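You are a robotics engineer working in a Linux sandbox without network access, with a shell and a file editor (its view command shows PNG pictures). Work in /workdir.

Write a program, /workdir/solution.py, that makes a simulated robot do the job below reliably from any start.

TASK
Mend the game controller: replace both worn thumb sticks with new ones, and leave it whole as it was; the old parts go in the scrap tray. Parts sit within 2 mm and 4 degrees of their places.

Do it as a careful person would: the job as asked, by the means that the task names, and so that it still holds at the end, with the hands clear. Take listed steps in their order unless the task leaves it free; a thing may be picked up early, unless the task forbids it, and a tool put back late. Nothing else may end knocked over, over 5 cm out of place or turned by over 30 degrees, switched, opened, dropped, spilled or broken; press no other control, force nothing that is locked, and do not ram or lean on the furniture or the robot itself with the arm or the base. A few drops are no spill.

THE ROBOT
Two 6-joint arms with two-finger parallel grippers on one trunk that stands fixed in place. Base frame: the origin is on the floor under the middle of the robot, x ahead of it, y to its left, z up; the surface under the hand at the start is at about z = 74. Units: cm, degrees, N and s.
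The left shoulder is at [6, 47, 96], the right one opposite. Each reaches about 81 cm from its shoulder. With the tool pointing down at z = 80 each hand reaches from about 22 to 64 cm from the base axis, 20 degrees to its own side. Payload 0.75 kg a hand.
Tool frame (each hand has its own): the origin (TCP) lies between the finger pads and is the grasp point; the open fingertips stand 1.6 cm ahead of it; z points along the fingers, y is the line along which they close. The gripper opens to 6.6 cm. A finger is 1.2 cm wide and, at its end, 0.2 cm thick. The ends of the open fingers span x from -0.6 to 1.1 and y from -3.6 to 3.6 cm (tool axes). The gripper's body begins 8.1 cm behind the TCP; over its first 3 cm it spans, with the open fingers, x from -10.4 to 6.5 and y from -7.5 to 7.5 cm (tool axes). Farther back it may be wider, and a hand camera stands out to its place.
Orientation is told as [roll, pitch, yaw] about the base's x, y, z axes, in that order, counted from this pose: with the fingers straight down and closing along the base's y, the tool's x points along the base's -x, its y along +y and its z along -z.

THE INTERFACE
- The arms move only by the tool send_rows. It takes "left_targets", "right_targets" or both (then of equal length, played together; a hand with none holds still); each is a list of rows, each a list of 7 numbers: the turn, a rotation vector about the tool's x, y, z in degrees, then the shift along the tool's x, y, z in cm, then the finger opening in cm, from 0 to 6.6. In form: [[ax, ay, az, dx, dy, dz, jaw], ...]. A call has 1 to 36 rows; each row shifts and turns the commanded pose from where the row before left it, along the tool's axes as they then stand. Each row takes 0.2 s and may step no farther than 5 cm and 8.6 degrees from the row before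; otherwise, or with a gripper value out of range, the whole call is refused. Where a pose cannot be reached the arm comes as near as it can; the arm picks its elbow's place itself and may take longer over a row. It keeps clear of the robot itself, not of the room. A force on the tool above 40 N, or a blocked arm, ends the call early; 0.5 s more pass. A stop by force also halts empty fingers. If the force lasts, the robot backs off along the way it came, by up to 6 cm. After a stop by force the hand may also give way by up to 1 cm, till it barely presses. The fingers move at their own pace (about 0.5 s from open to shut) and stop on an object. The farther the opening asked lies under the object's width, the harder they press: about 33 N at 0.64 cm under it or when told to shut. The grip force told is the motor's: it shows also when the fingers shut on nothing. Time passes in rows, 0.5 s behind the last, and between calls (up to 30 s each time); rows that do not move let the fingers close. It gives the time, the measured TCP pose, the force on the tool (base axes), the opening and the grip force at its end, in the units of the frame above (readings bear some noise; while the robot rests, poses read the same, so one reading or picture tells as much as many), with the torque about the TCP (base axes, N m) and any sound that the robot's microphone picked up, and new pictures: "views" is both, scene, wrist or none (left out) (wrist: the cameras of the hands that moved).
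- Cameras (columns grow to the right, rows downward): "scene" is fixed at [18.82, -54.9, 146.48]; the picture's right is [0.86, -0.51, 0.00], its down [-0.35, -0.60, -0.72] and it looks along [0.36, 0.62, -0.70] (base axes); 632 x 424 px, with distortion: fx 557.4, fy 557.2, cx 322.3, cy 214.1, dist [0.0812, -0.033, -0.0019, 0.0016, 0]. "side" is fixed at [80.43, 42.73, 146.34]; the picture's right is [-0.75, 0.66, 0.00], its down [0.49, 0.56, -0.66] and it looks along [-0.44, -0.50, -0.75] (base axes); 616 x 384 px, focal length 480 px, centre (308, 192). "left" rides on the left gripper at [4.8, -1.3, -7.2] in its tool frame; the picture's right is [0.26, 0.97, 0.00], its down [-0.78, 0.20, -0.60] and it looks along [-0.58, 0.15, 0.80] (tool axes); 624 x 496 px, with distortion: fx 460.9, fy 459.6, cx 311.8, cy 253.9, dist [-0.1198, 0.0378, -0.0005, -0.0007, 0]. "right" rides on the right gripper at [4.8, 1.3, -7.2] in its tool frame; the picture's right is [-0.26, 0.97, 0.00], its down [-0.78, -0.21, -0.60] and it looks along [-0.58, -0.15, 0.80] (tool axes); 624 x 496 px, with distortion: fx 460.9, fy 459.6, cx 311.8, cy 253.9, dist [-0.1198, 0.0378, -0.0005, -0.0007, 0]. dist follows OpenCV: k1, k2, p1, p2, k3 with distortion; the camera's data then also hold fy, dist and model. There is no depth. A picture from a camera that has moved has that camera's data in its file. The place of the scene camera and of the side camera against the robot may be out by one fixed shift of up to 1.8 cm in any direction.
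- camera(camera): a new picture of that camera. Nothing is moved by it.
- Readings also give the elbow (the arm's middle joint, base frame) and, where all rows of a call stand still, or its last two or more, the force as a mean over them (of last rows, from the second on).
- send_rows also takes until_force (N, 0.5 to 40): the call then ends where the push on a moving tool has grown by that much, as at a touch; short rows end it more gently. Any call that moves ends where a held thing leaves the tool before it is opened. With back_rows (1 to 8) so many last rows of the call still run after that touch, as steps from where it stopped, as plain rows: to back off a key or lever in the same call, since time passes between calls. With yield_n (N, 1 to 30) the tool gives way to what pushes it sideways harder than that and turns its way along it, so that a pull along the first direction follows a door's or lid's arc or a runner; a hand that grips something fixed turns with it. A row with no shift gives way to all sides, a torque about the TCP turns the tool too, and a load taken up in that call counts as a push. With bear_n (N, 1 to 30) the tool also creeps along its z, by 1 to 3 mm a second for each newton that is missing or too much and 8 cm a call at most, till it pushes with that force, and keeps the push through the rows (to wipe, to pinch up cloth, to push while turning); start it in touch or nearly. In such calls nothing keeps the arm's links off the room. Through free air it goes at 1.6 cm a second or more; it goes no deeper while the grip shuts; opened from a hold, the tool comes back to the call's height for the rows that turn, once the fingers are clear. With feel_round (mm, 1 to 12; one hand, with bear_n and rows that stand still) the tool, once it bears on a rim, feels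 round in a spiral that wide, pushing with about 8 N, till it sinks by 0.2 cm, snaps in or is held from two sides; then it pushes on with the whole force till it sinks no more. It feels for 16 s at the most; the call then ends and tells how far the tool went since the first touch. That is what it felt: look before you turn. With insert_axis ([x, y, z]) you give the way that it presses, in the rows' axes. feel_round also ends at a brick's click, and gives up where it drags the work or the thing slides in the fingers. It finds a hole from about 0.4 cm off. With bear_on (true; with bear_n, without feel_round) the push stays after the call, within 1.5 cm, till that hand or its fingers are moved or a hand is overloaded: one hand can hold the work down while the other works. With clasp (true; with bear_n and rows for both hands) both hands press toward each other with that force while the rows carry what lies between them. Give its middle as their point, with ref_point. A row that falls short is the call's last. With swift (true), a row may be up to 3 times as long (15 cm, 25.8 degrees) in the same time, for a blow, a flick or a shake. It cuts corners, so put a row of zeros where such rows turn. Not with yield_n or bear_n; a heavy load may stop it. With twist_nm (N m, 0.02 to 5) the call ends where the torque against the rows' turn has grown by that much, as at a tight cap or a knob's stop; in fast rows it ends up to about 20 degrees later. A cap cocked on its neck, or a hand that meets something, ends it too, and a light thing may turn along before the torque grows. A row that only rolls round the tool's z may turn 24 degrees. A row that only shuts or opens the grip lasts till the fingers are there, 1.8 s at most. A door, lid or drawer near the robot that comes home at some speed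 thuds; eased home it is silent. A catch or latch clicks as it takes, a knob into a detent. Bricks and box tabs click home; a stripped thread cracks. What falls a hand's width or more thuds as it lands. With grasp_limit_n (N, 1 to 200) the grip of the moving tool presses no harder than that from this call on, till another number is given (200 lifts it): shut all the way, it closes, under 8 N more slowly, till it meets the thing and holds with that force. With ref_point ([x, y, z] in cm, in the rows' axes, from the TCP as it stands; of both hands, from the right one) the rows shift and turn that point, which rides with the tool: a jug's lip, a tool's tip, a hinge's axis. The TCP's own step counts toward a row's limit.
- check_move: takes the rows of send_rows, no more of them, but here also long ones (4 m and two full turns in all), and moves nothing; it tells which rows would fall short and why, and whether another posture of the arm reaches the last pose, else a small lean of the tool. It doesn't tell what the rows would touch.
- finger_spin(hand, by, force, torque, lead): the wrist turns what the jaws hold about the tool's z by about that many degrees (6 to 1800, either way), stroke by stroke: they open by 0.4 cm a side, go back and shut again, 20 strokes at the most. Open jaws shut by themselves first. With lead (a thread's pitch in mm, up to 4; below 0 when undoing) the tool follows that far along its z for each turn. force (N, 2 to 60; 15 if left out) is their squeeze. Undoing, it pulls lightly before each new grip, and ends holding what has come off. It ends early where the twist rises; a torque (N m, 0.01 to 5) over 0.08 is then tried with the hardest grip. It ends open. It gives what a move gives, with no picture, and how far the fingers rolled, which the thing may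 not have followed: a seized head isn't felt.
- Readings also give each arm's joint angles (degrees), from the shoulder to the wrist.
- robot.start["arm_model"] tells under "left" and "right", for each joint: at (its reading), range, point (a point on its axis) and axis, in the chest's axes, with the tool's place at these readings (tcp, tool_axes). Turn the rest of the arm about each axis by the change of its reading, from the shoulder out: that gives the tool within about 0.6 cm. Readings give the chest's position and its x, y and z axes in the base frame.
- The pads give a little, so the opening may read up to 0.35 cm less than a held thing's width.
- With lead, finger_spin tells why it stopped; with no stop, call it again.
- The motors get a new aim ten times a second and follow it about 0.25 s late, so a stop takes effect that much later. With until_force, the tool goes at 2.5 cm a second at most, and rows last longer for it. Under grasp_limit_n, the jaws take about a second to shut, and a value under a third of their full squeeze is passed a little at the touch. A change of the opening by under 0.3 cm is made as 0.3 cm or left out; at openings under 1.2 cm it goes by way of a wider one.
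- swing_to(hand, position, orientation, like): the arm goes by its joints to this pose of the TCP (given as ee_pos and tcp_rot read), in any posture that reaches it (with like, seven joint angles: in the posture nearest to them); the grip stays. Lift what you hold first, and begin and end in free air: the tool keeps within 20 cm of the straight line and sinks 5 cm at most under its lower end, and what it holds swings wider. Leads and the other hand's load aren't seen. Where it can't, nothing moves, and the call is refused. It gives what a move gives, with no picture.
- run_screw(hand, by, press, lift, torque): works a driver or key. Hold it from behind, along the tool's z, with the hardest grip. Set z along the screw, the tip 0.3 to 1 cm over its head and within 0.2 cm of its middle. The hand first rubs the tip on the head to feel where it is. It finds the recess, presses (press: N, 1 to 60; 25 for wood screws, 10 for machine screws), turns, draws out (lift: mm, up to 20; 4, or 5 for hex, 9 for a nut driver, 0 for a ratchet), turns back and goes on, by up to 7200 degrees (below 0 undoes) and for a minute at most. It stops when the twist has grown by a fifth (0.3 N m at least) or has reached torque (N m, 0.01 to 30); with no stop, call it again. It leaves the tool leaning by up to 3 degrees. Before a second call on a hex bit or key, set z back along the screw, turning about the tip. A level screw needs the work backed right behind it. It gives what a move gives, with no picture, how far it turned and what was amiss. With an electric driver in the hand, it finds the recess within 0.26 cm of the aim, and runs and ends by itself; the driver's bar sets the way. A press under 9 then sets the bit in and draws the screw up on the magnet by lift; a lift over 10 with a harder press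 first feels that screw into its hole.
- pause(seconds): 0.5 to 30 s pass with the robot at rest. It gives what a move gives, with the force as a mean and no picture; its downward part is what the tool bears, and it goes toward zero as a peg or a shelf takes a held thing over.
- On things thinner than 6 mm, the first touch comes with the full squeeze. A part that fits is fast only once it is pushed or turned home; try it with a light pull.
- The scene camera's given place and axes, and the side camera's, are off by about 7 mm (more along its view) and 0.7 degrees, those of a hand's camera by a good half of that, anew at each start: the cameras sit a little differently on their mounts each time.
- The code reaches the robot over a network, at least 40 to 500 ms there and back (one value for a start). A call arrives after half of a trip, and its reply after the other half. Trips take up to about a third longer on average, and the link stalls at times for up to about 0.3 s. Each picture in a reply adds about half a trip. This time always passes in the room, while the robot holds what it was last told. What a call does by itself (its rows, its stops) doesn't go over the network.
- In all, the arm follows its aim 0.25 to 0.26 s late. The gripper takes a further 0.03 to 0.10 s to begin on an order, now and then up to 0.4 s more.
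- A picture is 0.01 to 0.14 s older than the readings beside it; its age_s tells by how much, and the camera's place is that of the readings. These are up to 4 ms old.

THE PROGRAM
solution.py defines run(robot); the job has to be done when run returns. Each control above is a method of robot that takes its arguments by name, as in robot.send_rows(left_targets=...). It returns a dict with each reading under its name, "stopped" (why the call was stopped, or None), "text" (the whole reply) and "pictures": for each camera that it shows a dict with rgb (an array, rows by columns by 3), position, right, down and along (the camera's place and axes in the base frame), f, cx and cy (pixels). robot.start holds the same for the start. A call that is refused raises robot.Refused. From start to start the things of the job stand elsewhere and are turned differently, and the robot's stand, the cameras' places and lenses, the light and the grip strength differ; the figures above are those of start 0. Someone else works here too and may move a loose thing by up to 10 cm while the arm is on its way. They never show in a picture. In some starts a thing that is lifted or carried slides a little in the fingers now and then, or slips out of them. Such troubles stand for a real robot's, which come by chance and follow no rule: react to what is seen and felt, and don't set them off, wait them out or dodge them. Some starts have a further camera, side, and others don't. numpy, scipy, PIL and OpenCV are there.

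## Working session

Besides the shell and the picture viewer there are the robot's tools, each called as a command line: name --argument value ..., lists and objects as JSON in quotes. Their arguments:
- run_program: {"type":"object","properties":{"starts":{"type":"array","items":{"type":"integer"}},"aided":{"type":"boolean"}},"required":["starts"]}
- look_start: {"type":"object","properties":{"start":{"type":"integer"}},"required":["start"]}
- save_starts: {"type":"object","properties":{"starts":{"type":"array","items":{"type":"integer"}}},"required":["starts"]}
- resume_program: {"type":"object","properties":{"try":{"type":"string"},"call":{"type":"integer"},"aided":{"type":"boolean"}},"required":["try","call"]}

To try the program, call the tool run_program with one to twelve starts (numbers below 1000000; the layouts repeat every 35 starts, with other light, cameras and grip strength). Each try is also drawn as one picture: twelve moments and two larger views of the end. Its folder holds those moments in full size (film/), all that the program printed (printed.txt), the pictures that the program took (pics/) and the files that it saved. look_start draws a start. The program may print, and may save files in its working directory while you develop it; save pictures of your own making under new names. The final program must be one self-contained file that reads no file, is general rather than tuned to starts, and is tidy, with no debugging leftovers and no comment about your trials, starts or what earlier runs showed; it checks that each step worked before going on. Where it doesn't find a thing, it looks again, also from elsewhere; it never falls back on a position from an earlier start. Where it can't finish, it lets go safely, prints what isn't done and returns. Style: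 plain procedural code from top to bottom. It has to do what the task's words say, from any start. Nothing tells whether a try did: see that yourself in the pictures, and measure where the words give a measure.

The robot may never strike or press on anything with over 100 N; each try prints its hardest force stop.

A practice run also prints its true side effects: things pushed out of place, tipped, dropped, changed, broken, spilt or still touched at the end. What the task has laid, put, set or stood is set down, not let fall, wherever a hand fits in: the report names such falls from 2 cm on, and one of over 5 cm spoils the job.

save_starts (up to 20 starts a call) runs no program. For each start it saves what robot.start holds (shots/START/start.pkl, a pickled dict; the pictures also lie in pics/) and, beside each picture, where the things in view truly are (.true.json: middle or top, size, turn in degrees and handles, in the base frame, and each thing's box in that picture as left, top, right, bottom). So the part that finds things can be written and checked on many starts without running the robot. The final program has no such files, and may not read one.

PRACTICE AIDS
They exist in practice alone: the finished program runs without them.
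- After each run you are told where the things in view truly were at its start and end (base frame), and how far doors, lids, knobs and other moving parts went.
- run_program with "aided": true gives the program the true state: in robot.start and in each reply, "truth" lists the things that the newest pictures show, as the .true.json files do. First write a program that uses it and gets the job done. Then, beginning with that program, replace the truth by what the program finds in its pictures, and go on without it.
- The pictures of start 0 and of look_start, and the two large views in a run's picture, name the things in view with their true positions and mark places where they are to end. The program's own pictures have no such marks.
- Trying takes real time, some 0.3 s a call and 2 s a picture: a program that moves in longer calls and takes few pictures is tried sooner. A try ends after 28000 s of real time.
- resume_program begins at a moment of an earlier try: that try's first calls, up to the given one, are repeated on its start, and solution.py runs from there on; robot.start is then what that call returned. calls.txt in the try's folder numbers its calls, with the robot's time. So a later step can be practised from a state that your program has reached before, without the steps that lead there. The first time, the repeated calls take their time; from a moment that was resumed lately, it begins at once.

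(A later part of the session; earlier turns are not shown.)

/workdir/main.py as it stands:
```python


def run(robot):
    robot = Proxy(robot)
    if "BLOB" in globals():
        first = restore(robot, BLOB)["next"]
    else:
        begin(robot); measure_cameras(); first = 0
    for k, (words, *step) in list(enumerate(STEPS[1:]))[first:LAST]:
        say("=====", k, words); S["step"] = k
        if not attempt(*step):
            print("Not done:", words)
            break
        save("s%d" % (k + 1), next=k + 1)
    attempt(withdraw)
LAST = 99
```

```bash
cd /workdir && ls && cat fin.sh mk.sh && wc -l src/*
```

```text
ba.py
dev.py
dv.py
e1.py
e10.py
e11.py
e12.py
e13.py
e14.py
e2.py
e20.py
e3.py
e4.py
e5.py
e6.py
e7.py
e8.py
e9.py
fin.sh
hold.pkl
lay.py
lg.sh
lib11.py
log.txt
m2.py
m3.py
m4.py
m5.py
m6.py
main.py
main_job.py
md.py
mg.py
mk.sh
mont.py
mot0.py
o0.txt
o1.txt
pics
rows0.pkl
rows1.pkl
runs
shots
sm.py
solution.py
src
src_v1
src_v2
src_v3
src_v4
start0
sub.py
summ.py
t1.py
t10.py
t11.py
t12.py
t13.py
t14.py
t15.py
t16.py
t17.py
t18.py
t19.py
t2.py
t20.py
t21.py
t22.py
t23.py
t24.py
t25.py
t26.py
t27.py
t28.py
t29.py
t3.py
t30.py
t31.py
t32.py
t33.py
t34.py
t4.py
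t40.py
t41.py
t42.py
t43.py
t5.py
t6.py
t7.py
t8.py
t9.py
tmp8.pkl
v
v.txt
vis0.py
worn.pkl
#!/bin/bash
# clean build
cd /workdir
cat src/[a-y]_*.py | grep -v '#DEV' > solution.py
python3 -c "import solution" && python3 -m pyflakes solution.py 2>/dev/null; wc -l solution.py
#!/bin/bash
# mk.sh main.py [state.pkl] : dev build
cd /workdir
cat src/[a-y]_*.py src/z_dev.py $1 > solution.py
if [ -n "$2" ]; then python3 - "$2" >> solution.py <<'P'
import sys,pickle,base64
s,k=pickle.load(open(sys.argv[1],'rb'));s.pop('log',None)
print('BLOB=%r'%base64.b64encode(pickle.dumps((s,k))))
P
fi
python3 -c "import solution"
  162 src/a_geo.py
  153 src/b_vis.py
   98 src/c_parts.py
  156 src/d_mot.py
  162 src/e_look.py
  177 src/f_plan.py
  384 src/g_act.py
  322 src/h_job.py
   76 src/z_dev.py
 1690 total
```

```bash
cd /workdir && ./fin.sh && sed -n 1,420p solution.py
```

```text
1583 solution.py
"""Replace both thumb sticks of the game controller.

The left hand works while the right hand holds the controller by a handle. Every part is
found by fitting its edges in the hand cameras. A hand's pose is that of the point between
its fingertips, with z up along the hand and y along the closing line. Units: cm, degrees, N.
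"""
from functools import cache

import cv2
import numpy as np
from numpy.linalg import inv, norm

TABLE = 74.0
HANDS = ("left", "right")
SHOULDER = {"left": np.array([6.0, 47, 96]), "right": np.array([6.0, -47, 96])}
S = {}


class Trouble(Exception):
    """A step could not be done."""


# ---------------------------------------------------------------- geometry

def turn(vector):
    return cv2.Rodrigues(np.radians(np.array(vector, float)))[0]


def rotvec(R):
    return np.degrees(cv2.Rodrigues(R[:3, :3])[0][:, 0])


def frame(R=np.eye(3), p=(0, 0, 0)):
    T = np.eye(4)
    T[:3, :3], T[:3, 3] = R, p
    return T


def pose(x=0.0, y=0.0, z=0.0, yaw=0.0, pitch=0.0, roll=0.0):
    """A positive pitch leans the z axis toward the pose's own +x."""
    return frame(turn([0, 0, yaw]) @ turn([roll, 0, 0]) @ turn([0, pitch, 0]), (x, y, z))


def carry(T, points):
    return np.asarray(points, float) @ T[:3, :3].T + T[:3, 3]


def gap(A, B):
    """Turn and shift from A to B, in base axes."""
    return np.r_[rotvec(B[:3, :3] @ A[:3, :3].T), B[:3, 3] - A[:3, 3]]


def moved(A, d):
    return frame(turn(d[:3]) @ A[:3, :3], A[:3, 3] + d[3:])


def raised(A, dz):
    return pose(z=dz) @ A


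def wrap(angle):
    return (angle + 180) % 360 - 180


def lean_to(v):
    """The level rotation vector that takes the vertical to v."""
    axis = np.array([-v[1], v[0], 0])
    return axis / max(norm(axis), 1e-9) * np.degrees(np.arctan2(norm(axis), v[2]))


def lean_of(T):
    return lean_to(T[:3, 2])


def tilt_of(T):
    return np.degrees(np.arctan2(norm(T[:2, 2]), T[2, 2]))


def toppled(T):
    return tilt_of(T) > 60


def yaw_of(T):
    R = turn(-lean_of(T)) @ T[:3, :3]
    return np.degrees(np.arctan2(R[1, 0], R[0, 0]))


def level(T, z):
    return pose(T[0, 3], T[1, 3], z, yaw_of(T))


def apart(A, B):
    return norm(A[:2, 3] - B[:2, 3])


def twisted(A, B):
    return abs(wrap(yaw_of(A) - yaw_of(B)))


TIP = frame(np.diag([-1.0, 1, -1]), (0.36, 0, 1.55))


# ---------------------------------------------------------------- reach and room

def posture(hand, G):
    """The arm at a hand pose: the span from shoulder to wrist, the six joint angles, and how
    the hand turns and shifts for one degree of each joint."""
    v = carry(G, (0.36, 0, 21.55)) - SHOULDER[hand]
    span = norm(v)
    up, out = np.array([0, 0, 1.0]), v * (1, 1, 0) / norm(v[:2])
    side = np.array([-out[1], out[0], 0])
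    upper, fore = 30.6, 30.0
    rise = np.arccos(min((span ** 2 + upper ** 2 - fore ** 2) / (2 * span * upper), 1)) + np.arcsin(v[2] / span)
    elbow = upper * (np.cos(rise) * out + np.sin(rise) * up)
    forearm = (v - elbow) / norm(v - elbow)
    R = np.array([forearm[2] * out - (forearm @ out) * up, side, forearm]) @ G[:3, :3] @ TIP[:3, :3]
    roll = np.arctan2(R[1, 2], R[0, 2])
    R = turn([0, 0, -np.degrees(roll)]) @ R
    angles = np.degrees([np.arctan2(v[1], v[0]), -rise, rise - np.arcsin(forearm[2]),
                         roll, np.arctan2(R[0, 2], R[2, 2]), np.arctan2(R[1, 0], R[1, 1])])
    axes = np.array([up, side, side, forearm, turn(forearm * angles[3]) @ side, -G[:3, 2]])
    levers = G[:3, 3] - SHOULDER[hand] - [0 * v, 0 * v, elbow, v, v, v]
    return span, angles, np.c_[axes, np.radians(np.cross(axes, levers))].T


def box(x0, x1, y0, y1, z0, z1):
    return np.array([[x0, y0, z0], [x1, y1, z1]], float)


def finger_boxes(jaw):
    boxes = []
    cuts = (-0.05, 0.4, 0.9, 1.5, 2.2, 3.2, 4.5, 6.5, 9.6)
    for z0, z1 in zip(cuts, cuts[1:]):
        half, inner, outer = min(0.5 + 0.34 * z1, 3), jaw / 2 + 0.09 * min(z0, 5), jaw / 2 + 0.22 + 0.4 * z1
        boxes += [box(-half, half, inner, outer, z0, z1), box(-half, half, -outer, -inner, z0, z1)]
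    return boxes


def hand_boxes(jaw):
    return [box(-2.4, 3.1, -7.5, 7.5, 9.6, 12.8), box(-6.2, -2.4, -2.4, 2.4, 7.8, 11.3),
            box(3, 10.8, -2.5, 2.5, 11.5, 16), box(-3, 3.7, -3.3, 3.3, 12.8, 25), *finger_boxes(jaw)]


def box_points(boxes, step=2.0):
    grids = [np.meshgrid(*[np.linspace(a, b, int((b - a) / step) + 2) for a, b in B.T]) for B in boxes]
    return np.concatenate([np.stack(g, -1).reshape(-1, 3) for g in grids])


@cache
def hand_points(jaw):
    return box_points(hand_boxes(jaw))


def clearance(points, obstacles):
    """Least distance, up to 4, from the points to a list of (pose, box); negative inside."""
    least, points = 4.0, points.T.copy()
    for T, B in obstacles:
        local = T[:3, :3].T @ (points - T[:3, 3:])
        d = np.maximum(B[0, :, None] - local, local - B[1, :, None])
        if d.max(0).min() < least:
            least = min(least, np.min(norm(np.maximum(d, 0), axis=0) + np.minimum(d.max(0), 0)))
    return least


# ---------------------------------------------------------------- edge models
# An edge point is a row: place (3), direction (3), colour weights (3), facing (1). Across
# the edge, from its left to its right seen from above, the weighted log colour rises.
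# Facing 1 shows only where that wall faces the camera, -1 only where it does not.

BRIGHTER = np.ones(3) / 3


def outline(x, y, z, length, width, radius, colour, facing=0, step=0.2):
    rows = []
    a, b = length / 2 - radius, width / 2 - radius
    for k, (sx, sy) in enumerate(((1, 1), (-1, 1), (-1, -1), (1, -1))):
        n = round(radius * np.pi / 2 / step)
        for t in (k + (np.arange(n) + 0.5) / max(n, 1)) * np.pi / 2:
            rows.append([sx * a + radius * np.cos(t), sy * b + radius * np.sin(t), -np.sin(t), np.cos(t)])
        nx, ny = ((0, 1), (-1, 0), (0, -1), (1, 0))[k]
        half = b if nx else a
        n = round(2 * half / step)
        for t in ((np.arange(n) + 0.5) / max(n, 1) * 2 - 1) * half:
            rows.append([nx * length / 2 + abs(ny) * t, ny * width / 2 + abs(nx) * t, -ny, nx])
    return np.array([[x + u, y + v, z, du, dv, 0, *colour, facing] for u, v, du, dv in rows])


def circle(x, y, z, radius, colour, facing=0, step=0.2):
    return outline(x, y, z, 2 * radius, 2 * radius, radius, colour, facing, step)


def segment(a, b, n, colour=BRIGHTER):
    a, b = np.array(a, float), np.array(b, float)
    return np.array([[*(a + t * (b - a)), *((b - a) / norm(b - a)), *colour, 0] for t in (np.arange(n) + 0.5) / n])


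def finger_edges(jaw):
    g = jaw / 2
    one = np.r_[segment((-0.4, g, 0), (0.4, g, 0), 10),
                segment((0.545, g + 0.014, 0.15), (1.522, g + 0.282, 3), 24),
                segment((-0.905, g + 1.054, 2), (-0.514, g + 0.246, 0.1), 20)]
    return np.r_[one, one * [1, -1, 1, -1, 1, -1, 1, 1, 1, 1]]


# ---------------------------------------------------------------- pictures

def camera_pose(picture):
    u, _, v = np.linalg.svd(np.c_[picture["right"], picture["down"], picture["along"]])
    return frame(u @ v, picture["position"])


def project(picture, points):
    z = np.maximum(points[..., 2], 0.3)
    x, y = points[..., 0] / z, points[..., 1] / z
    k1, k2, p1, p2, k3 = picture.get("dist", np.zeros(5))
    r2 = np.minimum(x * x + y * y, 1.5)
    g = 1 + r2 * (k1 + r2 * (k2 + r2 * k3))
    u = x * g + 2 * p1 * x * y + p2 * (r2 + 2 * x * x)
    v = y * g + p1 * (r2 + 2 * y * y) + 2 * p2 * x * y
    return np.stack([picture["f"] * u + picture["cx"], picture.get("fy", picture["f"]) * v + picture["cy"]], -1)


def sample(image, uv):
    uv = uv.astype(np.float32)
    return cv2.remap(image, uv[..., 0], uv[..., 1], cv2.INTER_LINEAR, borderMode=cv2.BORDER_REPLICATE)


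def log_image(picture):
    if "log" not in picture:
        picture["log"] = np.log(cv2.GaussianBlur(picture["rgb"].astype(np.float32), (0, 0), 0.8) + 25)
    return picture["log"]


def inside(picture, uv, margin=4):
    height, width = picture["rgb"].shape[:2]
    return np.all((uv > margin) & (uv < [width - 1 - margin, height - 1 - margin]), -1)


def hidden(points, solids):
    """Which points (camera axes) lie behind one of the (pose, box) solids."""
    result = np.zeros(len(points), bool)
    for T, B in solids:
        eye = inv(T)[:3, 3]
        ray = carry(inv(T), points) - eye
        t = (B[:, None] - eye) / np.where(abs(ray) < 1e-9, 1e-9, ray)
        enter, leave = t.min(0).max(1), t.max(0).min(1)
        result |= (enter < leave) & (enter > 0) & (enter < 0.995) & (leave < 0.999)
    return result


def showing(picture, T, edges, solids):
    """The edge points that the camera can see, the part standing at T in its axes."""
    outward = np.c_[edges[:, 4], -edges[:, 3]]
    faces = np.sum((inv(T)[:2, 3] - edges[:, :2]) * outward, 1)
    points = carry(T, edges[:, :3])
    return (faces * edges[:, 9] >= 0) & inside(picture, project(picture, points)) & ~hidden(points, solids)


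def edge_pixels(picture, poses, edges):
    """Pixel and pixel direction of each edge point, for each of the poses."""
    points = np.einsum("kij,nj->kni", poses[:, :3, :3], edges[:, :3]) + poses[:, None, :3, 3]
    uv = project(picture, points)
    along = project(picture, points + 0.01 * np.einsum("kij,nj->kni", poses[:, :3, :3], edges[:, 3:6])) - uv
    return uv, along / (norm(along, axis=2, keepdims=True) + 1e-12)


def edge_scores(picture, poses, edges, blur):
    """How well the picture's gradients agree with the edges, for each of the poses."""
    image = cv2.GaussianBlur(log_image(picture), (0, 0), blur)
    uv, along = edge_pixels(picture, np.array(poses), edges)
    gx, gy = (np.einsum("knc,nc->kn", sample(cv2.Sobel(image, -1, *d, scale=blur / 8), uv), edges[:, 6:9])
              for d in ((1, 0), (0, 1)))
    across = gy * along[..., 0] - gx * along[..., 1]
    stray = abs(gx * along[..., 0] + gy * along[..., 1])
    return np.mean(np.clip((across - stray) / 0.1, -0.3, 1) * inside(picture, uv), 1)


def nearest_edges(picture, T, edges, radius):
    """Search across each edge point. Gives the pixel found, the normal and whether it was found."""
    uv, along = (a[0] for a in edge_pixels(picture, T[None], edges))
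    normal = np.c_[-along[:, 1], along[:, 0]]
    s = np.arange(-radius - 2, radius + 3.0)
    line = uv[:, None] + s[None, :, None] * normal[:, None]
    profile = sum(np.einsum("nsc,nc->ns", sample(log_image(picture), line + o * along[:, None]), edges[:, 6:9])
                  for o in (-1.2, 0, 1.2)) / 3
    slope = (profile[:, 2:] - profile[:, :-2]) / 2
    before, middle, after = slope[:, :-2], slope[:, 1:-1], slope[:, 2:]
    peak = (middle >= before) & (middle > after) & (middle > 0.02)
    worth = peak * np.sqrt(abs(middle)) * np.exp(-0.5 * (s[2:-2] / radius) ** 2)
    best = np.arange(len(edges)), worth.argmax(1)
    bend = np.minimum(before[best] - 2 * middle[best] + after[best], -1e-9)
    offset = s[2:-2][best[1]] + np.clip(0.5 * (before[best] - after[best]) / bend, -1, 1)
    return uv + offset[:, None] * normal, normal, worth.max(1) > 0


def fit(picture, T, edges, solids=(), own=(), radii=(10, 6, 4, 3), spread=(8, 8, 8, 3, 3, 3)):
    """Refine a part's pose in camera axes. Gives the pose, the points that fit and the points in view."""
    start, prior, good, count = T, np.diag(1 / np.array(spread, float) ** 2), 0, 0
    steps = [frame(turn(d[:3]), d[3:]) for d in 1e-4 * np.eye(6)]
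    for radius in radii:
        seen = edges[showing(picture, T, edges, [*solids, *((T, B) for B in own)])]
        count = len(seen)
        if count < 8:
            return T, 0, count
        pixel, normal, found = nearest_edges(picture, T, seen, radius)
        for scale in np.maximum(radius / np.arange(1, 5), 0.6):
            miss = [np.sum((project(picture, carry(T @ D, seen[:, :3])) - pixel) * normal, 1)
                    for D in (np.eye(4), *steps)]
            J = (np.array(miss[1:]) - miss[0]).T / 1e-4
            weight = found / (1 + (miss[0] / scale) ** 2) ** 2
            pull = prior @ gap(np.eye(4), inv(start) @ T)
            d = -np.linalg.solve(J.T @ (J * weight[:, None]) + prior, J.T @ (weight * miss[0]) + pull)
            T = T @ frame(turn(d[:3]), d[3:])
        good = int(np.sum(found & (abs(miss[0]) < 1.2)))
    return T, good, count


# ---------------------------------------------------------------- the parts
# Each part's origin is the middle of its underside. The controller's is under the middle of
# its faceplate, with x toward the four buttons and y away from the handles.

SEAT = {"controller": pose(), "plate": pose(z=1.4), "retainer": pose(0, -0.3, 1.33),
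        "worn 1": pose(2.3, -0.3, 1.42), "worn 2": pose(-2.3, -0.3, 1.42),
        "new 1": pose(2.3, -0.3, 1.42), "new 2": pose(-2.3, -0.3, 1.42)}
WORN, NEW = ("worn 1", "worn 2"), ("new 1", "new 2")
STICKS = WORN + NEW
DIAMOND = ((0.8, 0), (-0.8, 0), (0, 0.8), (0, -0.8))


def plate_edges(z):
    cross = np.r_[outline(-5.295, 0.2, z + 0.1, 2, 0.69, 0.1, BRIGHTER), outline(-5.295, 0.2, z + 0.1, 0.69, 2, 0.1, BRIGHTER)]
    return np.concatenate([
        outline(0, 0, z, 14, 5.42, 1.625, (0, 0, -1)),
        cross[abs(cross[:, :2] - (-5.295, 0.2)).max(1) > 0.45],
        *(circle(x, -0.295, z, 1.135, BRIGHTER) for x in (-2.3, 2.3)),
        *(circle(5.28 + x, 0.19 + y, z + 0.12, 0.39, BRIGHTER) for x, y in DIAMOND),
        *(outline(x, 1.673, z + 0.05, 0.78, 0.327, 0.16, BRIGHTER) for x in (-0.8, 0.8))])


def board_edges():
    return np.concatenate([
        outline(0, 0, 1.373, 13.46, 4.89, 1.35, (0.6, -1, 0.4)),
        outline(0, 1.688, 1.374, 0.99, 0.99, 0.02, (-0.6, 1, -0.4)),
        *(circle(end + x, 0.197 + y, 1.3, 0.315, (-1, 0, 0), step=0.15) for end in (-5.29, 5.29) for x, y in DIAMOND)])


def retainer_edges():
    return np.concatenate([
        outline(0, 0, 0.8, 8.37, 3.735, 0.245, (-1, 0, 0.4)),
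        *(outline(x, 0, 0.8, 1.99, 1.99, 0.3, (1, 0, -0.3)) for x in (-2.3, 2.3))])


def stick_edges(base, cap):
    wall = (0, 0, -1)
    return np.concatenate([
        outline(0, 0, 0.5, 2.61, 2.41, 0.22, base, -1, 0.1), outline(0, 0, 0.5, 2.61, 2.41, 0.22, wall, 1, 0.1),
        outline(0, 0, 0, 2.61, 2.41, 0.22, base, 1, 0.1),
        circle(0, 0, 2.39, 0.92, cap, -1, 0.1), circle(0, 0, 2.07, 0.92, wall, 1, 0.1)])


def silhouette(eye, base, cap):
    """The outlines of a toppled stick's base and cap, as seen from the eye."""
    across = turn(lean_to(eye - (0, 0, 1)))[:, :2]
    pieces = [np.concatenate([outline(0, 0, z, size, size, radius, colour, step=0.1) for z in heights])
              for heights, size, radius, colour in (((0, 0.5), 2.5, 0.15, base), ((2.07, 2.39), 1.84, 0.92, cap))]
    flat = [np.float32(piece[:, :3] @ across) for piece in pieces]
    hulls = [cv2.convexHull(points, returnPoints=False)[:, 0] for points in flat]
    rows = np.concatenate([segment(a[:3], b[:3], int(norm((b - a)[:3] @ across) / 0.15) + 1, a[6:9])
                           for piece, hull in zip(pieces, hulls) for a, b in zip(piece[hull], piece[np.roll(hull, -1)])])
    return rows[[all(cv2.pointPolygonTest(points[hull], p, True) < 0.02 for points, hull in zip(flat, hulls))
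                 for p in rows[:, :3] @ across]]


def cap_edges(colour):
    return np.concatenate([np.r_[circle(x, -0.3, 3.79, 0.92, colour, -1, 0.1), circle(x, -0.3, 3.47, 0.92, -BRIGHTER, 1, 0.1)]
                           for x in (-2.3, 2.3)])


def tray_edges():
    return np.r_[outline(0, 0, 2.8, 13, 13, 1, (-1, 1, 0), -1), outline(0, 0, 0, 13, 13, 1, (-1, 1, 0), 1)]


def kind_of(name):
    return name.split()[0]


# The colour weights round a stick's base and round its cap.
STICK_COLOURS = {"new": ((0.5, 0.5, -1), (0.5, 0.5, -1)), "worn": ((1, 0, -1), (1, -2, 0)), "worn on board": ((-1, 1, 0), (-1, 0, 0))}
EDGES = {"controller": plate_edges(2.5), "board": board_edges(), "plate": plate_edges(1.1), "retainer": retainer_edges(),
         "tray": tray_edges(), "caps on plate": cap_edges((-1.5, 0, 1.5)), "caps on retainer": cap_edges((1, 0, -1)),
         **{kind: stick_edges(*colours) for kind, colours in STICK_COLOURS.items()}}
LARGE = ("controller", "plate", "board", "tray")
KNOB = [box(-0.9, 0.9, -0.6, 0.6, 2.1, 2.39), box(-0.6, 0.6, -0.9, 0.9, 2.1, 2.39), box(-0.7, 0.7, -0.7, 0.7, 0.55, 1.3)]
STICK = [box(-1.3, 1.3, -1.2, 1.2, 0, 0.5), *KNOB]
SOLID = {"plate": [box(-7, 7, -2.7, 2.7, 0, 1.1)], "retainer": [box(-4.2, 4.2, -1.9, 1.9, 0, 0.8)], "new": STICK, "worn": STICK,
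         "controller": [box(-7, 7, -2.7, 3.1, 0, 1.8), box(-7.4, -3.6, -7.9, -2.7, 0, 2.2), box(3.6, 7.4, -7.9, -2.7, 0, 2.2)],
         "tray": [box(-6.5, 6.5, -6.5, 6.5, -1, 0), box(-6.5, -6.1, -6.5, 6.5, 0, 2.8), box(6.1, 6.5, -6.5, 6.5, 0, 2.8),
                  box(-6.5, 6.5, -6.5, -6.1, 0, 2.8), box(-6.5, 6.5, 6.1, 6.5, 0, 2.8)]}

# The fingertips' height on a part, the opening to come with, and the opening once it is gripped.
# The bridge is the web between the two openings of the plate or the retainer.
GRIP = {"controller": (0.6, 6.6, 5.37), "plate": (0.5, 6.6, 5.32), "retainer": (0.35, 5.0, 3.61),
        "new": (0.95, 4.4, 1.69), "worn": (0.95, 4.4, 1.69), "plate bridge": (0.65, 4.2, 2.28), "retainer bridge": (0.4, 4.2, 2.45)}
HOLD = pose(5.7, -5, 1.0, 105, -40, 10)

# How far a part rises from its seat before it meets the sticks' caps, and its room round them.
GATE = {"plate": (0.97, 0.11), "retainer": (1.33, 0.06)}

# How a part stands out from the mat: colour weights, the height of that colour, its least and
# greatest extent, and the turns that its outline leaves open.
PATCH = {"controller": ((0, 0, 1), 2.5, (4.5, 12), (7, 16), (0, 180)), "plate": ((0, 0, 1), 1.1, (4.5, 12), (7, 16), (0, 180)),
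         "retainer": ((0.5, 0, -0.5), 0.8, (3, 7), (5, 10), (0,)), "tray": ((0.5, -0.5, 0), 2, (11, 11), (16, 16), (0,)),
         "new": ((0, -0.7, 0.7), 1, (1.6, 1.6), (3.8, 5), (0, 90)), "worn": ((-0.6, 0, 0), 0.5, (1.8, 2), (3.8, 5), (0, 90))}


# ---------------------------------------------------------------- moving
# A joint rests off its aim by a steady sag, and sticks until the aim has crossed its play. Each
# row's aim leads by both, so that the hand moves straight. Both are learnt from the readings.

PLAY = np.array([0.22, 0.8, 0.42, 0.25, 0.2, 0.25])
```

```bash
cd /workdir && sed -n 420,800p solution.py
```

```text
PLAY = np.array([0.22, 0.8, 0.42, 0.25, 0.2, 0.25])
STIFFNESS = np.array([430.0, 430, 430, 110, 110, 110])


def note(reply):
    S["reply"] = reply
    for hand in HANDS:
        roll, pitch, yaw = (turn(v) for v in np.diag(reply[hand + "_tcp_rot"]))
        S[hand]["read"] = frame(yaw @ pitch @ roll @ TIP[:3, :3], reply[hand + "_ee_pos"]) @ TIP


def listen(reply):
    """What the microphone picked up. Each snap is a part that has caught, each pop one that has come loose."""
    heard = "".join(line for line in reply["text"].splitlines() if "heard" in line)
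    S["caught"] += heard.count("snap") - heard.count("pop")
    return heard


def read(hand):
    return S[hand]["read"]


def where(hand, G=None):
    """The hand's pose, corrected by the tilt that its camera has shown."""
    G = read(hand) if G is None else G
    return frame(S[hand]["tilt"] @ G[:3, :3], G[:3, 3])


def opening(hand):
    return S["reply"][hand + "_gripper_width"]


def push(hand):
    return S["reply"][hand + "_contact_force"][2]


def between(hand, A, B, step):
    """Poses from A to B, turning the way round that keeps the wrist off its stop."""
    first, last = (turn([0, 0, -yaw_of(T)]) @ lean_of(T) for T in (A, B))
    paths = []
    for extra in (0, -360, 360):
        yaw = wrap(yaw_of(B) - yaw_of(A)) + extra
        n = int(max(norm(B[:3, 3] - A[:3, 3]) / step, (abs(yaw) + norm(last - first)) / 6)) + 1
        paths.append([frame(turn([0, 0, yaw_of(A) + t * yaw]) @ turn(first + t * (last - first)),
                            A[:3, 3] + t * (B[:3, 3] - A[:3, 3])) for t in np.arange(1, n + 1) / n])
        spins = [posture(hand, G)[1][5] for G in [A, *paths[-1]]]
        if abs(np.diff(spins)).max() < 270:
            return paths[-1]
    return paths[0]


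def send(hand, aims, **options):
    """Play rows through the aims. Gives what was heard."""
    arm, rows, heard = S[hand], [], ""
    for aim in aims:
        d = gap(arm["aim"], aim)
        n = int(max(norm(d[:3]) / 8, norm(d[3:]) / 4)) + 1
        for k in range(n):
            after = moved(arm["aim"], d / n)
            row = TIP @ inv(arm["aim"]) @ after @ inv(TIP)
            rows.append([*map(float, rotvec(row)), *map(float, row[:3, 3]), arm["jaw"]])
            arm["aim"] = after
    for k in range(0, len(rows), 36):
        reply = S["robot"].send_rows(**{hand + "_targets": rows[k:k + 36]}, **options)
        note(reply)
        heard += listen(reply)
        if "feel_round" not in options and (reply["stopped"] or "out of reach" in reply["text"]):
            for h in HANDS if reply["stopped"] else [hand]:
                S[h]["aim"] = read(h)
            return heard + " stopped"
    return heard


def bend(hand, G, force):
    """How far the aim must lead the hand for it to push down with this force."""
    twists = posture(hand, G)[2]
    return twists @ (np.degrees(twists[5]) * -force / STIFFNESS)


def move(hand, *path, step=2.5, touching=False, flowing=False):
    """Take the hand along a path of poses, halting at each unless it is flowing. Gives what was heard."""
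    arm = S[hand]
    G = read(hand)
    angles, side, aims = posture(hand, G)[1], arm["side"], []
    for target in path:
        for G in between(hand, G, frame(arm["tilt"].T @ target[:3, :3], target[:3, 3]), step):
            before = angles
            _, angles, twists = posture(hand, G)
            side = np.clip(side + wrap(angles - before) / 0.08, -1, 1)
            aims.append(moved(G, twists @ (arm["sag"] + arm["play"] * side)))
        if not flowing or target is path[-1]:
            aims.append(aims[-1])
    heard = send(hand, aims)
    arm["side"], arm["miss"] = side, np.zeros(6)
    if not touching and "stopped" not in heard:
        lead = arm["sag"] + arm["play"] * side
        if arm.pop("lost", False) or norm(G[:3, 3] - read(hand)[:3, 3]) > 0.9:
            arm["aim"] = moved(read(hand), twists @ lead)
        error = wrap(posture(hand, arm["aim"])[1] - posture(hand, read(hand))[1]) - lead
        error = np.clip(error, -1, 1) * (abs(side) == 1)
        arm["sag"] = np.clip(arm["sag"] + 0.4 * error, -2.5, 2.5)
        arm["play"] = np.clip(arm["play"] + 0.15 * error * side, 0.3 * PLAY, 1.8 * PLAY)
    return heard


def approach(hand, G, stroke):
    """Come to G from below (stroke > 0) or above. Every joint ends sliding the same way each
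    time, so the end place repeats to half a millimetre, and its miss is led the next time."""
    arm = S[hand]
    goal = frame(arm["tilt"].T @ G[:3, :3], G[:3, 3])
    twists = posture(hand, goal)[2]
    back = np.linalg.lstsq(twists, [0, 0, 0, 0, 0, stroke], rcond=0.02)[0]
    arm["side"] = np.where(back < -0.05, -1, 1)
    back, play = arm["side"] * np.maximum(abs(back), 0.4), arm["side"] * arm["play"]
    leads = [-back - play] * 3 + [play - back * t for t in (1, 0.75, 0.5, 0.25, 0, 0)]
    heard = send(hand, [moved(goal, arm["miss"] + twists @ (arm["sag"] + lead)) for lead in leads])
    arm["miss"] = arm["miss"] + [0.2, 0.2, 0.4, 0.5, 0.5, 0.5] * np.clip(gap(where(hand), G), -0.5, 0.5)
    return heard


def slide(hand, dz):
    """Go on up or down from the present aim."""
    n = int(abs(dz) / 0.4) + 1
    return send(hand, [raised(S[hand]["aim"], dz * min(k / n, 1)) for k in range(1, n + 2)])


def shove(hand, force):
    """Add to the hand's downward push."""
    A, d = S[hand]["aim"], bend(hand, read(hand), force)
    return send(hand, [moved(A, d * k / 3) for k in (1, 2, 3, 3)])


def feel(force, width):
    """The left hand bears on its part and feels round for the opening. That moves its aim, and may
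    end the other hand's push, so the aims are then reckoned anew from the readings."""
    axis = -TIP[:3, :3] @ where("left")[2, :3]
    before = push("right")
    heard = send("left", [S["left"]["aim"]] * 4, bear_n=force, feel_round=width, insert_axis=axis.tolist())
    for hand in HANDS if push("right") < before - 8 else ["left"]:
        G = read(hand)
        S[hand].update(aim=moved(G, posture(hand, G)[2] @ S[hand]["sag"] + bend(hand, G, push(hand))), lost=True)
    return heard


def set_jaw(hand, jaw, **options):
    S[hand]["jaw"] = jaw
    return send(hand, [S[hand]["aim"]] * 3, **options)


# ---------------------------------------------------------------- looking

CELL = 0.25
GRID = np.stack(np.meshgrid(np.arange(14, 84, CELL), np.arange(-44, 52, CELL), TABLE, indexing="ij"), -1)[:, :, 0]


def take_picture(hand):
    reply = S["robot"].camera(camera=hand)
    listen(reply)
    return dict(reply["pictures"][hand], hand=hand, read=read(hand), jaw=opening(hand))


def eye_of(picture):
    return where(picture["hand"], picture["read"]) @ S[picture["hand"]]["eye"]


def fingers_in(picture):
    return [(inv(S[picture["hand"]]["eye"]), B) for B in finger_boxes(picture["jaw"])]


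def find_fingers(picture):
    """Measure where a hand's camera truly sits, from the fingers in its picture."""
    T, edges = inv(camera_pose(picture)) @ picture["read"], finger_edges(picture["jaw"])
    grid = np.arange(-1.2, 1.21, 0.15)
    poses = [T @ frame(p=(x, y, z)) for x in grid for y in grid for z in grid]
    T = poses[edge_scores(picture, poses, edges[::3], 3.5).argmax()]
    T, good, count = fit(picture, T, edges, radii=(10, 6, 3, 3), spread=(0.17, 0.17, 0.17, 1, 1, 1))
    return inv(T), good / max(count, 1)


def patch_of(picture, T):
    """The picture's log brightness on a square of 2 cm round the origin of T."""
    x, y = np.mgrid[-1:1:60j, -1:1:60j]
    points = carry(inv(eye_of(picture)) @ T, np.stack([x, y, 0 * x], -1))
    return sample(log_image(picture), project(picture, points)).mean(2)


def is_blue(picture, T):
    """Whether the stick at T, in camera axes, has a new one's colour."""
    points = carry(T, [[(0, 0, 2.3), *((x, y, 0.3) for x in (-0.9, 0.9) for y in (-0.9, 0.9))]])
    return np.max(sample(log_image(picture), project(picture, points)) @ (-1, 0, 1)) > 0.35


def match(picture, kind, guess, reach, twist, others, spread):
    """Fit a part within reach and twist of the guess. Gives a score up to 1, the points that fit, and the pose."""
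    to_eye = inv(eye_of(picture))
    T, edges, own = to_eye @ guess, EDGES[kind], KNOB if kind in STICK_COLOURS else ()
    if own and toppled(guess):
        edges, own, spread = silhouette(inv(T)[:3, 3], *STICK_COLOURS[kind]), (), (3, 3, 3, 3, 3, 1)
    solids = fingers_in(picture) + [(to_eye @ G, B) for other, G in others for B in SOLID[other]]
    seen = edges[showing(picture, T, edges, [*solids * (reach < 5), *((T, B) for B in own)])]
    if reach and len(seen) >= 30:
        grid = np.linspace(-reach, reach, 2 * int(reach / 0.2) + 1)
        places = np.stack(np.meshgrid(grid, grid, 0), -1).reshape(-1, 3) + guess[:3, 3]
        for other, G in others:
            places = places[(norm(places[:, :2] - G[:2, 3], axis=1) > 2.2) | (other != kind_of(kind))]
        poses = np.repeat([[frame(turn([0, 0, a]) @ guess[:3, :3]) for a in np.arange(-twist, twist + 1, 4)]], len(places), 0)
        poses[:, :, :3, 3] = places[:, None]
        poses = to_eye @ poses.reshape(-1, 4, 4)
        T = poses[edge_scores(picture, poses, seen[::len(seen) // 80 + 1], 3).argmax()]
    fits = [fit(picture, T, edges, solids, own, spread=spread)]
    while kind in LARGE and len(fits) < 3 and fits[-1][1] < 0.8 * fits[-1][2]:
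        fits.append(fit(picture, fits[-1][0], edges, solids, own, (16, 12, 8, 5, 3), spread))
    T, good, count = max(fits, key=lambda f: f[1] / max(f[2], 50))
    wrong_colour = kind in STICK_COLOURS and is_blue(picture, T) != (kind == "new")
    T = eye_of(picture) @ T
    wrong_side = tilt_of(T) > 140 and patch_of(picture, T).std() > 0.1
    return 0 if wrong_colour or wrong_side else good / max(count, 50), good, T


def best_match(picture, kind, guesses, *search):
    kinds = ("worn", "worn on board") if kind == "worn" and "plate" not in S["fitted"] else (kind,)
    return max((match(picture, kind, guess, *search) for kind in kinds for guess in guesses), key=lambda m: m[0])


def locate(picture, kind, guess, reach=0.0, twist=0, turns=(0,), others=(), askew=0, strict=False):
    """Find a part near the guess, or one of its turns. others are the (kind, pose) that may hide it, askew is how
    far from level it may be. The controller and the tray, lying level, also show the hand's true tilt."""
    lean = askew or (4 if kind in LARGE else 0.5)
    spread = (0.1, 0.1, 2, 1, 1, 0.03) if "caps" in kind else (lean, lean, 8, 3, 3, 1)
    score, good, T = best_match(picture, kind, [guess @ pose(yaw=a) for a in turns], reach, twist, others, spread)
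    if score < 0.55 or strict and (score < 0.75 or good < 100 or abs(T[2, 3] - TABLE) > 3.5):
        return None
    arm, before = S[picture["hand"]], inv(eye_of(picture)) @ T
    telling = good > 140 and not askew and (kind in ("controller", "board") or kind == "tray" and score > 0.94)
    if telling and min(tilt_of(T), tilt_of(turn(-lean_of(T)) @ arm["tilt"])) < 8:
        arm["tilt"] = turn(-lean_of(T) * min(1, 22 / norm(before[:3, 3]))) @ arm["tilt"]
    return eye_of(picture) @ before


def fallen_parts(picture, kind, x, y, yaw, others):
    """A list of the part that has fallen near x, y, however it has come to lie. It is empty if none is there."""
    if kind in STICK_COLOURS:
        attitudes = [pose(z=z, yaw=a) for z in (0, 2) for a in range(0, 90, 15)]
        attitudes += [pose(z=2, yaw=a, pitch=25) @ pose(yaw=b) for a in range(0, 360, 60) for b in (0, 30, 60)]
        attitudes += [pose(z=1.8, yaw=a, pitch=100) for a in range(0, 360, 15)]
        attitudes += [pose(z=z, yaw=a, pitch=180) for z in (2.4, 3.8) for a in range(40, 130, 15)]
    else:
        lies = ((0, 0, 0), (2.5, 0, 0), (1.5, 14, 0), (1.5, -14, 0), (1, 0, 24), (1, 0, -24))
        attitudes = [pose(0, 0, z, yaw + a, pitch, roll) for z, pitch, roll in lies for a in range(-48, 49, 8)]
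    score, _, T = best_match(picture, kind, pose(x, y, TABLE) @ attitudes, 7, 0, others, (15, 15, 15, 3, 3, 1))
    return [T] if score > 0.7 and T[0, 3] < S["far"][cells(T[None, :3, 3])[1]] else []


def look(picture, kind, guess, reach=0.4, twist=0, **options):
    """Find a part near the guess, searching wider if need be. Gives None if it is not there."""
    T = locate(picture, kind, guess, reach, twist, **options)
    for dz in (0, 0.7, -0.7):
        if T is None:
            T = locate(picture, kind, raised(guess, dz), reach + 1.4, twist + 8, **options)
    return T


def laid_flat(picture, z):
    """The picture on the grid at height z: its log colour against the mat's, where it shows the mat,
    and where the blue mat beside it. The mat is the warmest wide patch that this camera has seen."""
    uv = project(picture, carry(inv(eye_of(picture)), GRID + (0, 0, z)))
    colour, visible = sample(log_image(picture), uv), inside(picture, uv)
    red, blue = colour[..., 0] - colour[..., 1], colour[..., 2] - colour[..., 1]
    plain, arm = visible & (abs(red + blue) < 0.15) & (colour[..., 1] > 4.5), S[picture["hand"]]
    counts, warmths = np.histogram((red - blue)[plain], np.arange(0, 0.62, 0.02))
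    peaks = (counts > 600) & (counts >= np.roll(counts, 1)) & (counts >= np.roll(counts, -1))
    arm["warmth"] = np.max(warmths[:-1][peaks] + 0.01, initial=arm.get("warmth", 0.12))
    brown = plain & (abs(red - blue - arm["warmth"]) < 0.08)
    if brown.sum() < 200:
        return 0 * colour, brown, brown
    colour = (colour - np.median(colour[brown], axis=0)) * visible[..., None]
    lit = colour[..., 1] > -0.55
    return colour, brown & lit & (np.ptp(colour, axis=2) < 0.07), lit & (colour[..., 2] - colour[..., 0] > 0.7)


def sightings(picture, kind):
    """All parts of a kind that the picture shows lying on the table."""
    weights, z, least, most, turns = PATCH[kind]
    colour, mat, blue_mat = laid_flat(picture, z)
    ground, tried, found = mat | blue_mat, [], []
    for threshold in np.arange(0.1, 0.6, 0.06):
        mask = (colour @ weights > threshold).astype(np.uint8)
        for contour in cv2.findContours(mask, cv2.RETR_LIST, cv2.CHAIN_APPROX_SIMPLE)[0]:
            middle, sides, angle = cv2.minAreaRect(contour[:, :, ::-1].copy())
            size = np.sort(sides) * CELL
            guess = pose(*GRID[0, 0, :2] + np.array(middle) * CELL, TABLE, angle + 90 * (sides[0] < sides[1]))
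            if np.any(size < least) or np.any(size > most) or any(apart(guess, T) < 1 for T in tried):
                continue
            tried.append(guess)
            ring = carry(guess, outline(0, 0, 0, *size[::-1] + 3, 1, BRIGHTER)[:, :3])
            if ground[cells(ring)].mean() > 0.3:
                T = locate(picture, kind, guess, 0.8, 44 if 90 in turns else 4, turns, strict=True)
                if T is not None and all(apart(T, other) > 2 for other in found):
                    found.append(T)
    return found


def cells(points):
    return tuple(np.clip(np.round((points[:, :2] - GRID[0, 0, :2]) / CELL), 0, np.array(GRID.shape[:2]) - 1).astype(int).T)


# ---------------------------------------------------------------- planning
# S["lying"] holds the poses of the things on the table, S["fitted"] the names of the parts in
# the controller, S["mat"] where the table has been seen free. An ease of zero is good; at -2
# the hand touches something or the arm is at a limit.

STAND = [(np.eye(4), box(-20, 19, -80, 80, 0, 86)), (np.eye(4), box(-20, 17.5, -80, 80, 0, 89))]
WORK_YAWS = (-102, -110, -92)
REST = {"left": pose(34, 35, TABLE + 25, 80, 20), "right": pose(34, -35, TABLE + 25, -80, 20)}


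def place_of(name):
    return S["lying"]["controller"] @ SEAT[name] if name in S["fitted"] else S["lying"].get(name)


def solids_of(name, T):
    parts = S["fitted"] if name == "controller" else ()
    return [(T, B) for B in SOLID[kind_of(name)]] + [solid for part in parts for solid in solids_of(part, T @ SEAT[part])]


def points_of(name, T):
    return carry(T, box_points(SOLID[kind_of(name)], 1.2))


def solids(*without):
    return [solid for name, T in S["lying"].items() if name not in without for solid in solids_of(name, T)]


def in_tray(name):
    return abs((inv(S["lying"]["tray"]) @ S["lying"][name])[:2, 3]).max() < 5.5


def holder(W):
    return [(W @ HOLD, B) for B in hand_boxes(3.0)]


def depth(mask):
    """How far each cell lies inside the mask, small holes aside."""
    mask = cv2.morphologyEx(mask.astype(np.uint8), cv2.MORPH_CLOSE, np.ones((7, 7)))
    return cv2.distanceTransform(np.pad(mask, 1), cv2.DIST_L2, 5)[1:-1, 1:-1] * CELL


def map_table(mat, blue_mat):
    """Keep how far each cell lies inside the mat, and how far ahead the table is free."""
    for name, T in S["lying"].items():
        points = carry(inv(T), GRID)[..., :2]
        for B in SOLID[kind_of(name)]:
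            mat = mat | np.all((points > B[0, :2] - 2) & (points < B[1, :2] + 2), axis=2)
    S["mat"] = depth(mat)
    far = np.max(GRID[..., 0] * (depth(mat | blue_mat) > 1.5), axis=0, initial=50)
    S["far"] = cv2.erode(far[None], np.ones((1, 17)))[0]


def ease(hand, G, jaw, obstacles, margin=2.5):
    """The least of a hand pose's margins: to the arm's limits, to the robot's stand and the obstacles, and
    to whatever stands leaning back beyond the free table."""
    span, angles, _ = posture(hand, frame(S[hand]["tilt"].T @ G[:3, :3], G[:3, 3]))
    least = min(60.6 - span, (-9 - angles[1]) / 2.5, (120 - abs(angles[3])) / 8, (angles[4] - 2) / 8, (126 - angles[4]) / 5,
                (175 - abs(angles[5])) / 8) - margin
    if least < -2:
        return least
    points = carry(G, hand_points(jaw))
    ahead = np.min(S["far"][cells(points)[1]] + 0.5 * (points[:, 2] - TABLE) - points[:, 0])
    room = clearance(points, STAND + obstacles) - 0.5
    return min(least, ahead, room, 4 * room)


def choose(options, score):
    """An early option that scores well, else the first that scores zero, else the best. Gives its score too."""
    best = None, -99
    for n, option in enumerate(options):
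        value = score(option)
        if value > best[1] + 0.1:
            best = option, value
        if best[1] >= max(0, 0.5 - n / 200):
            break
```

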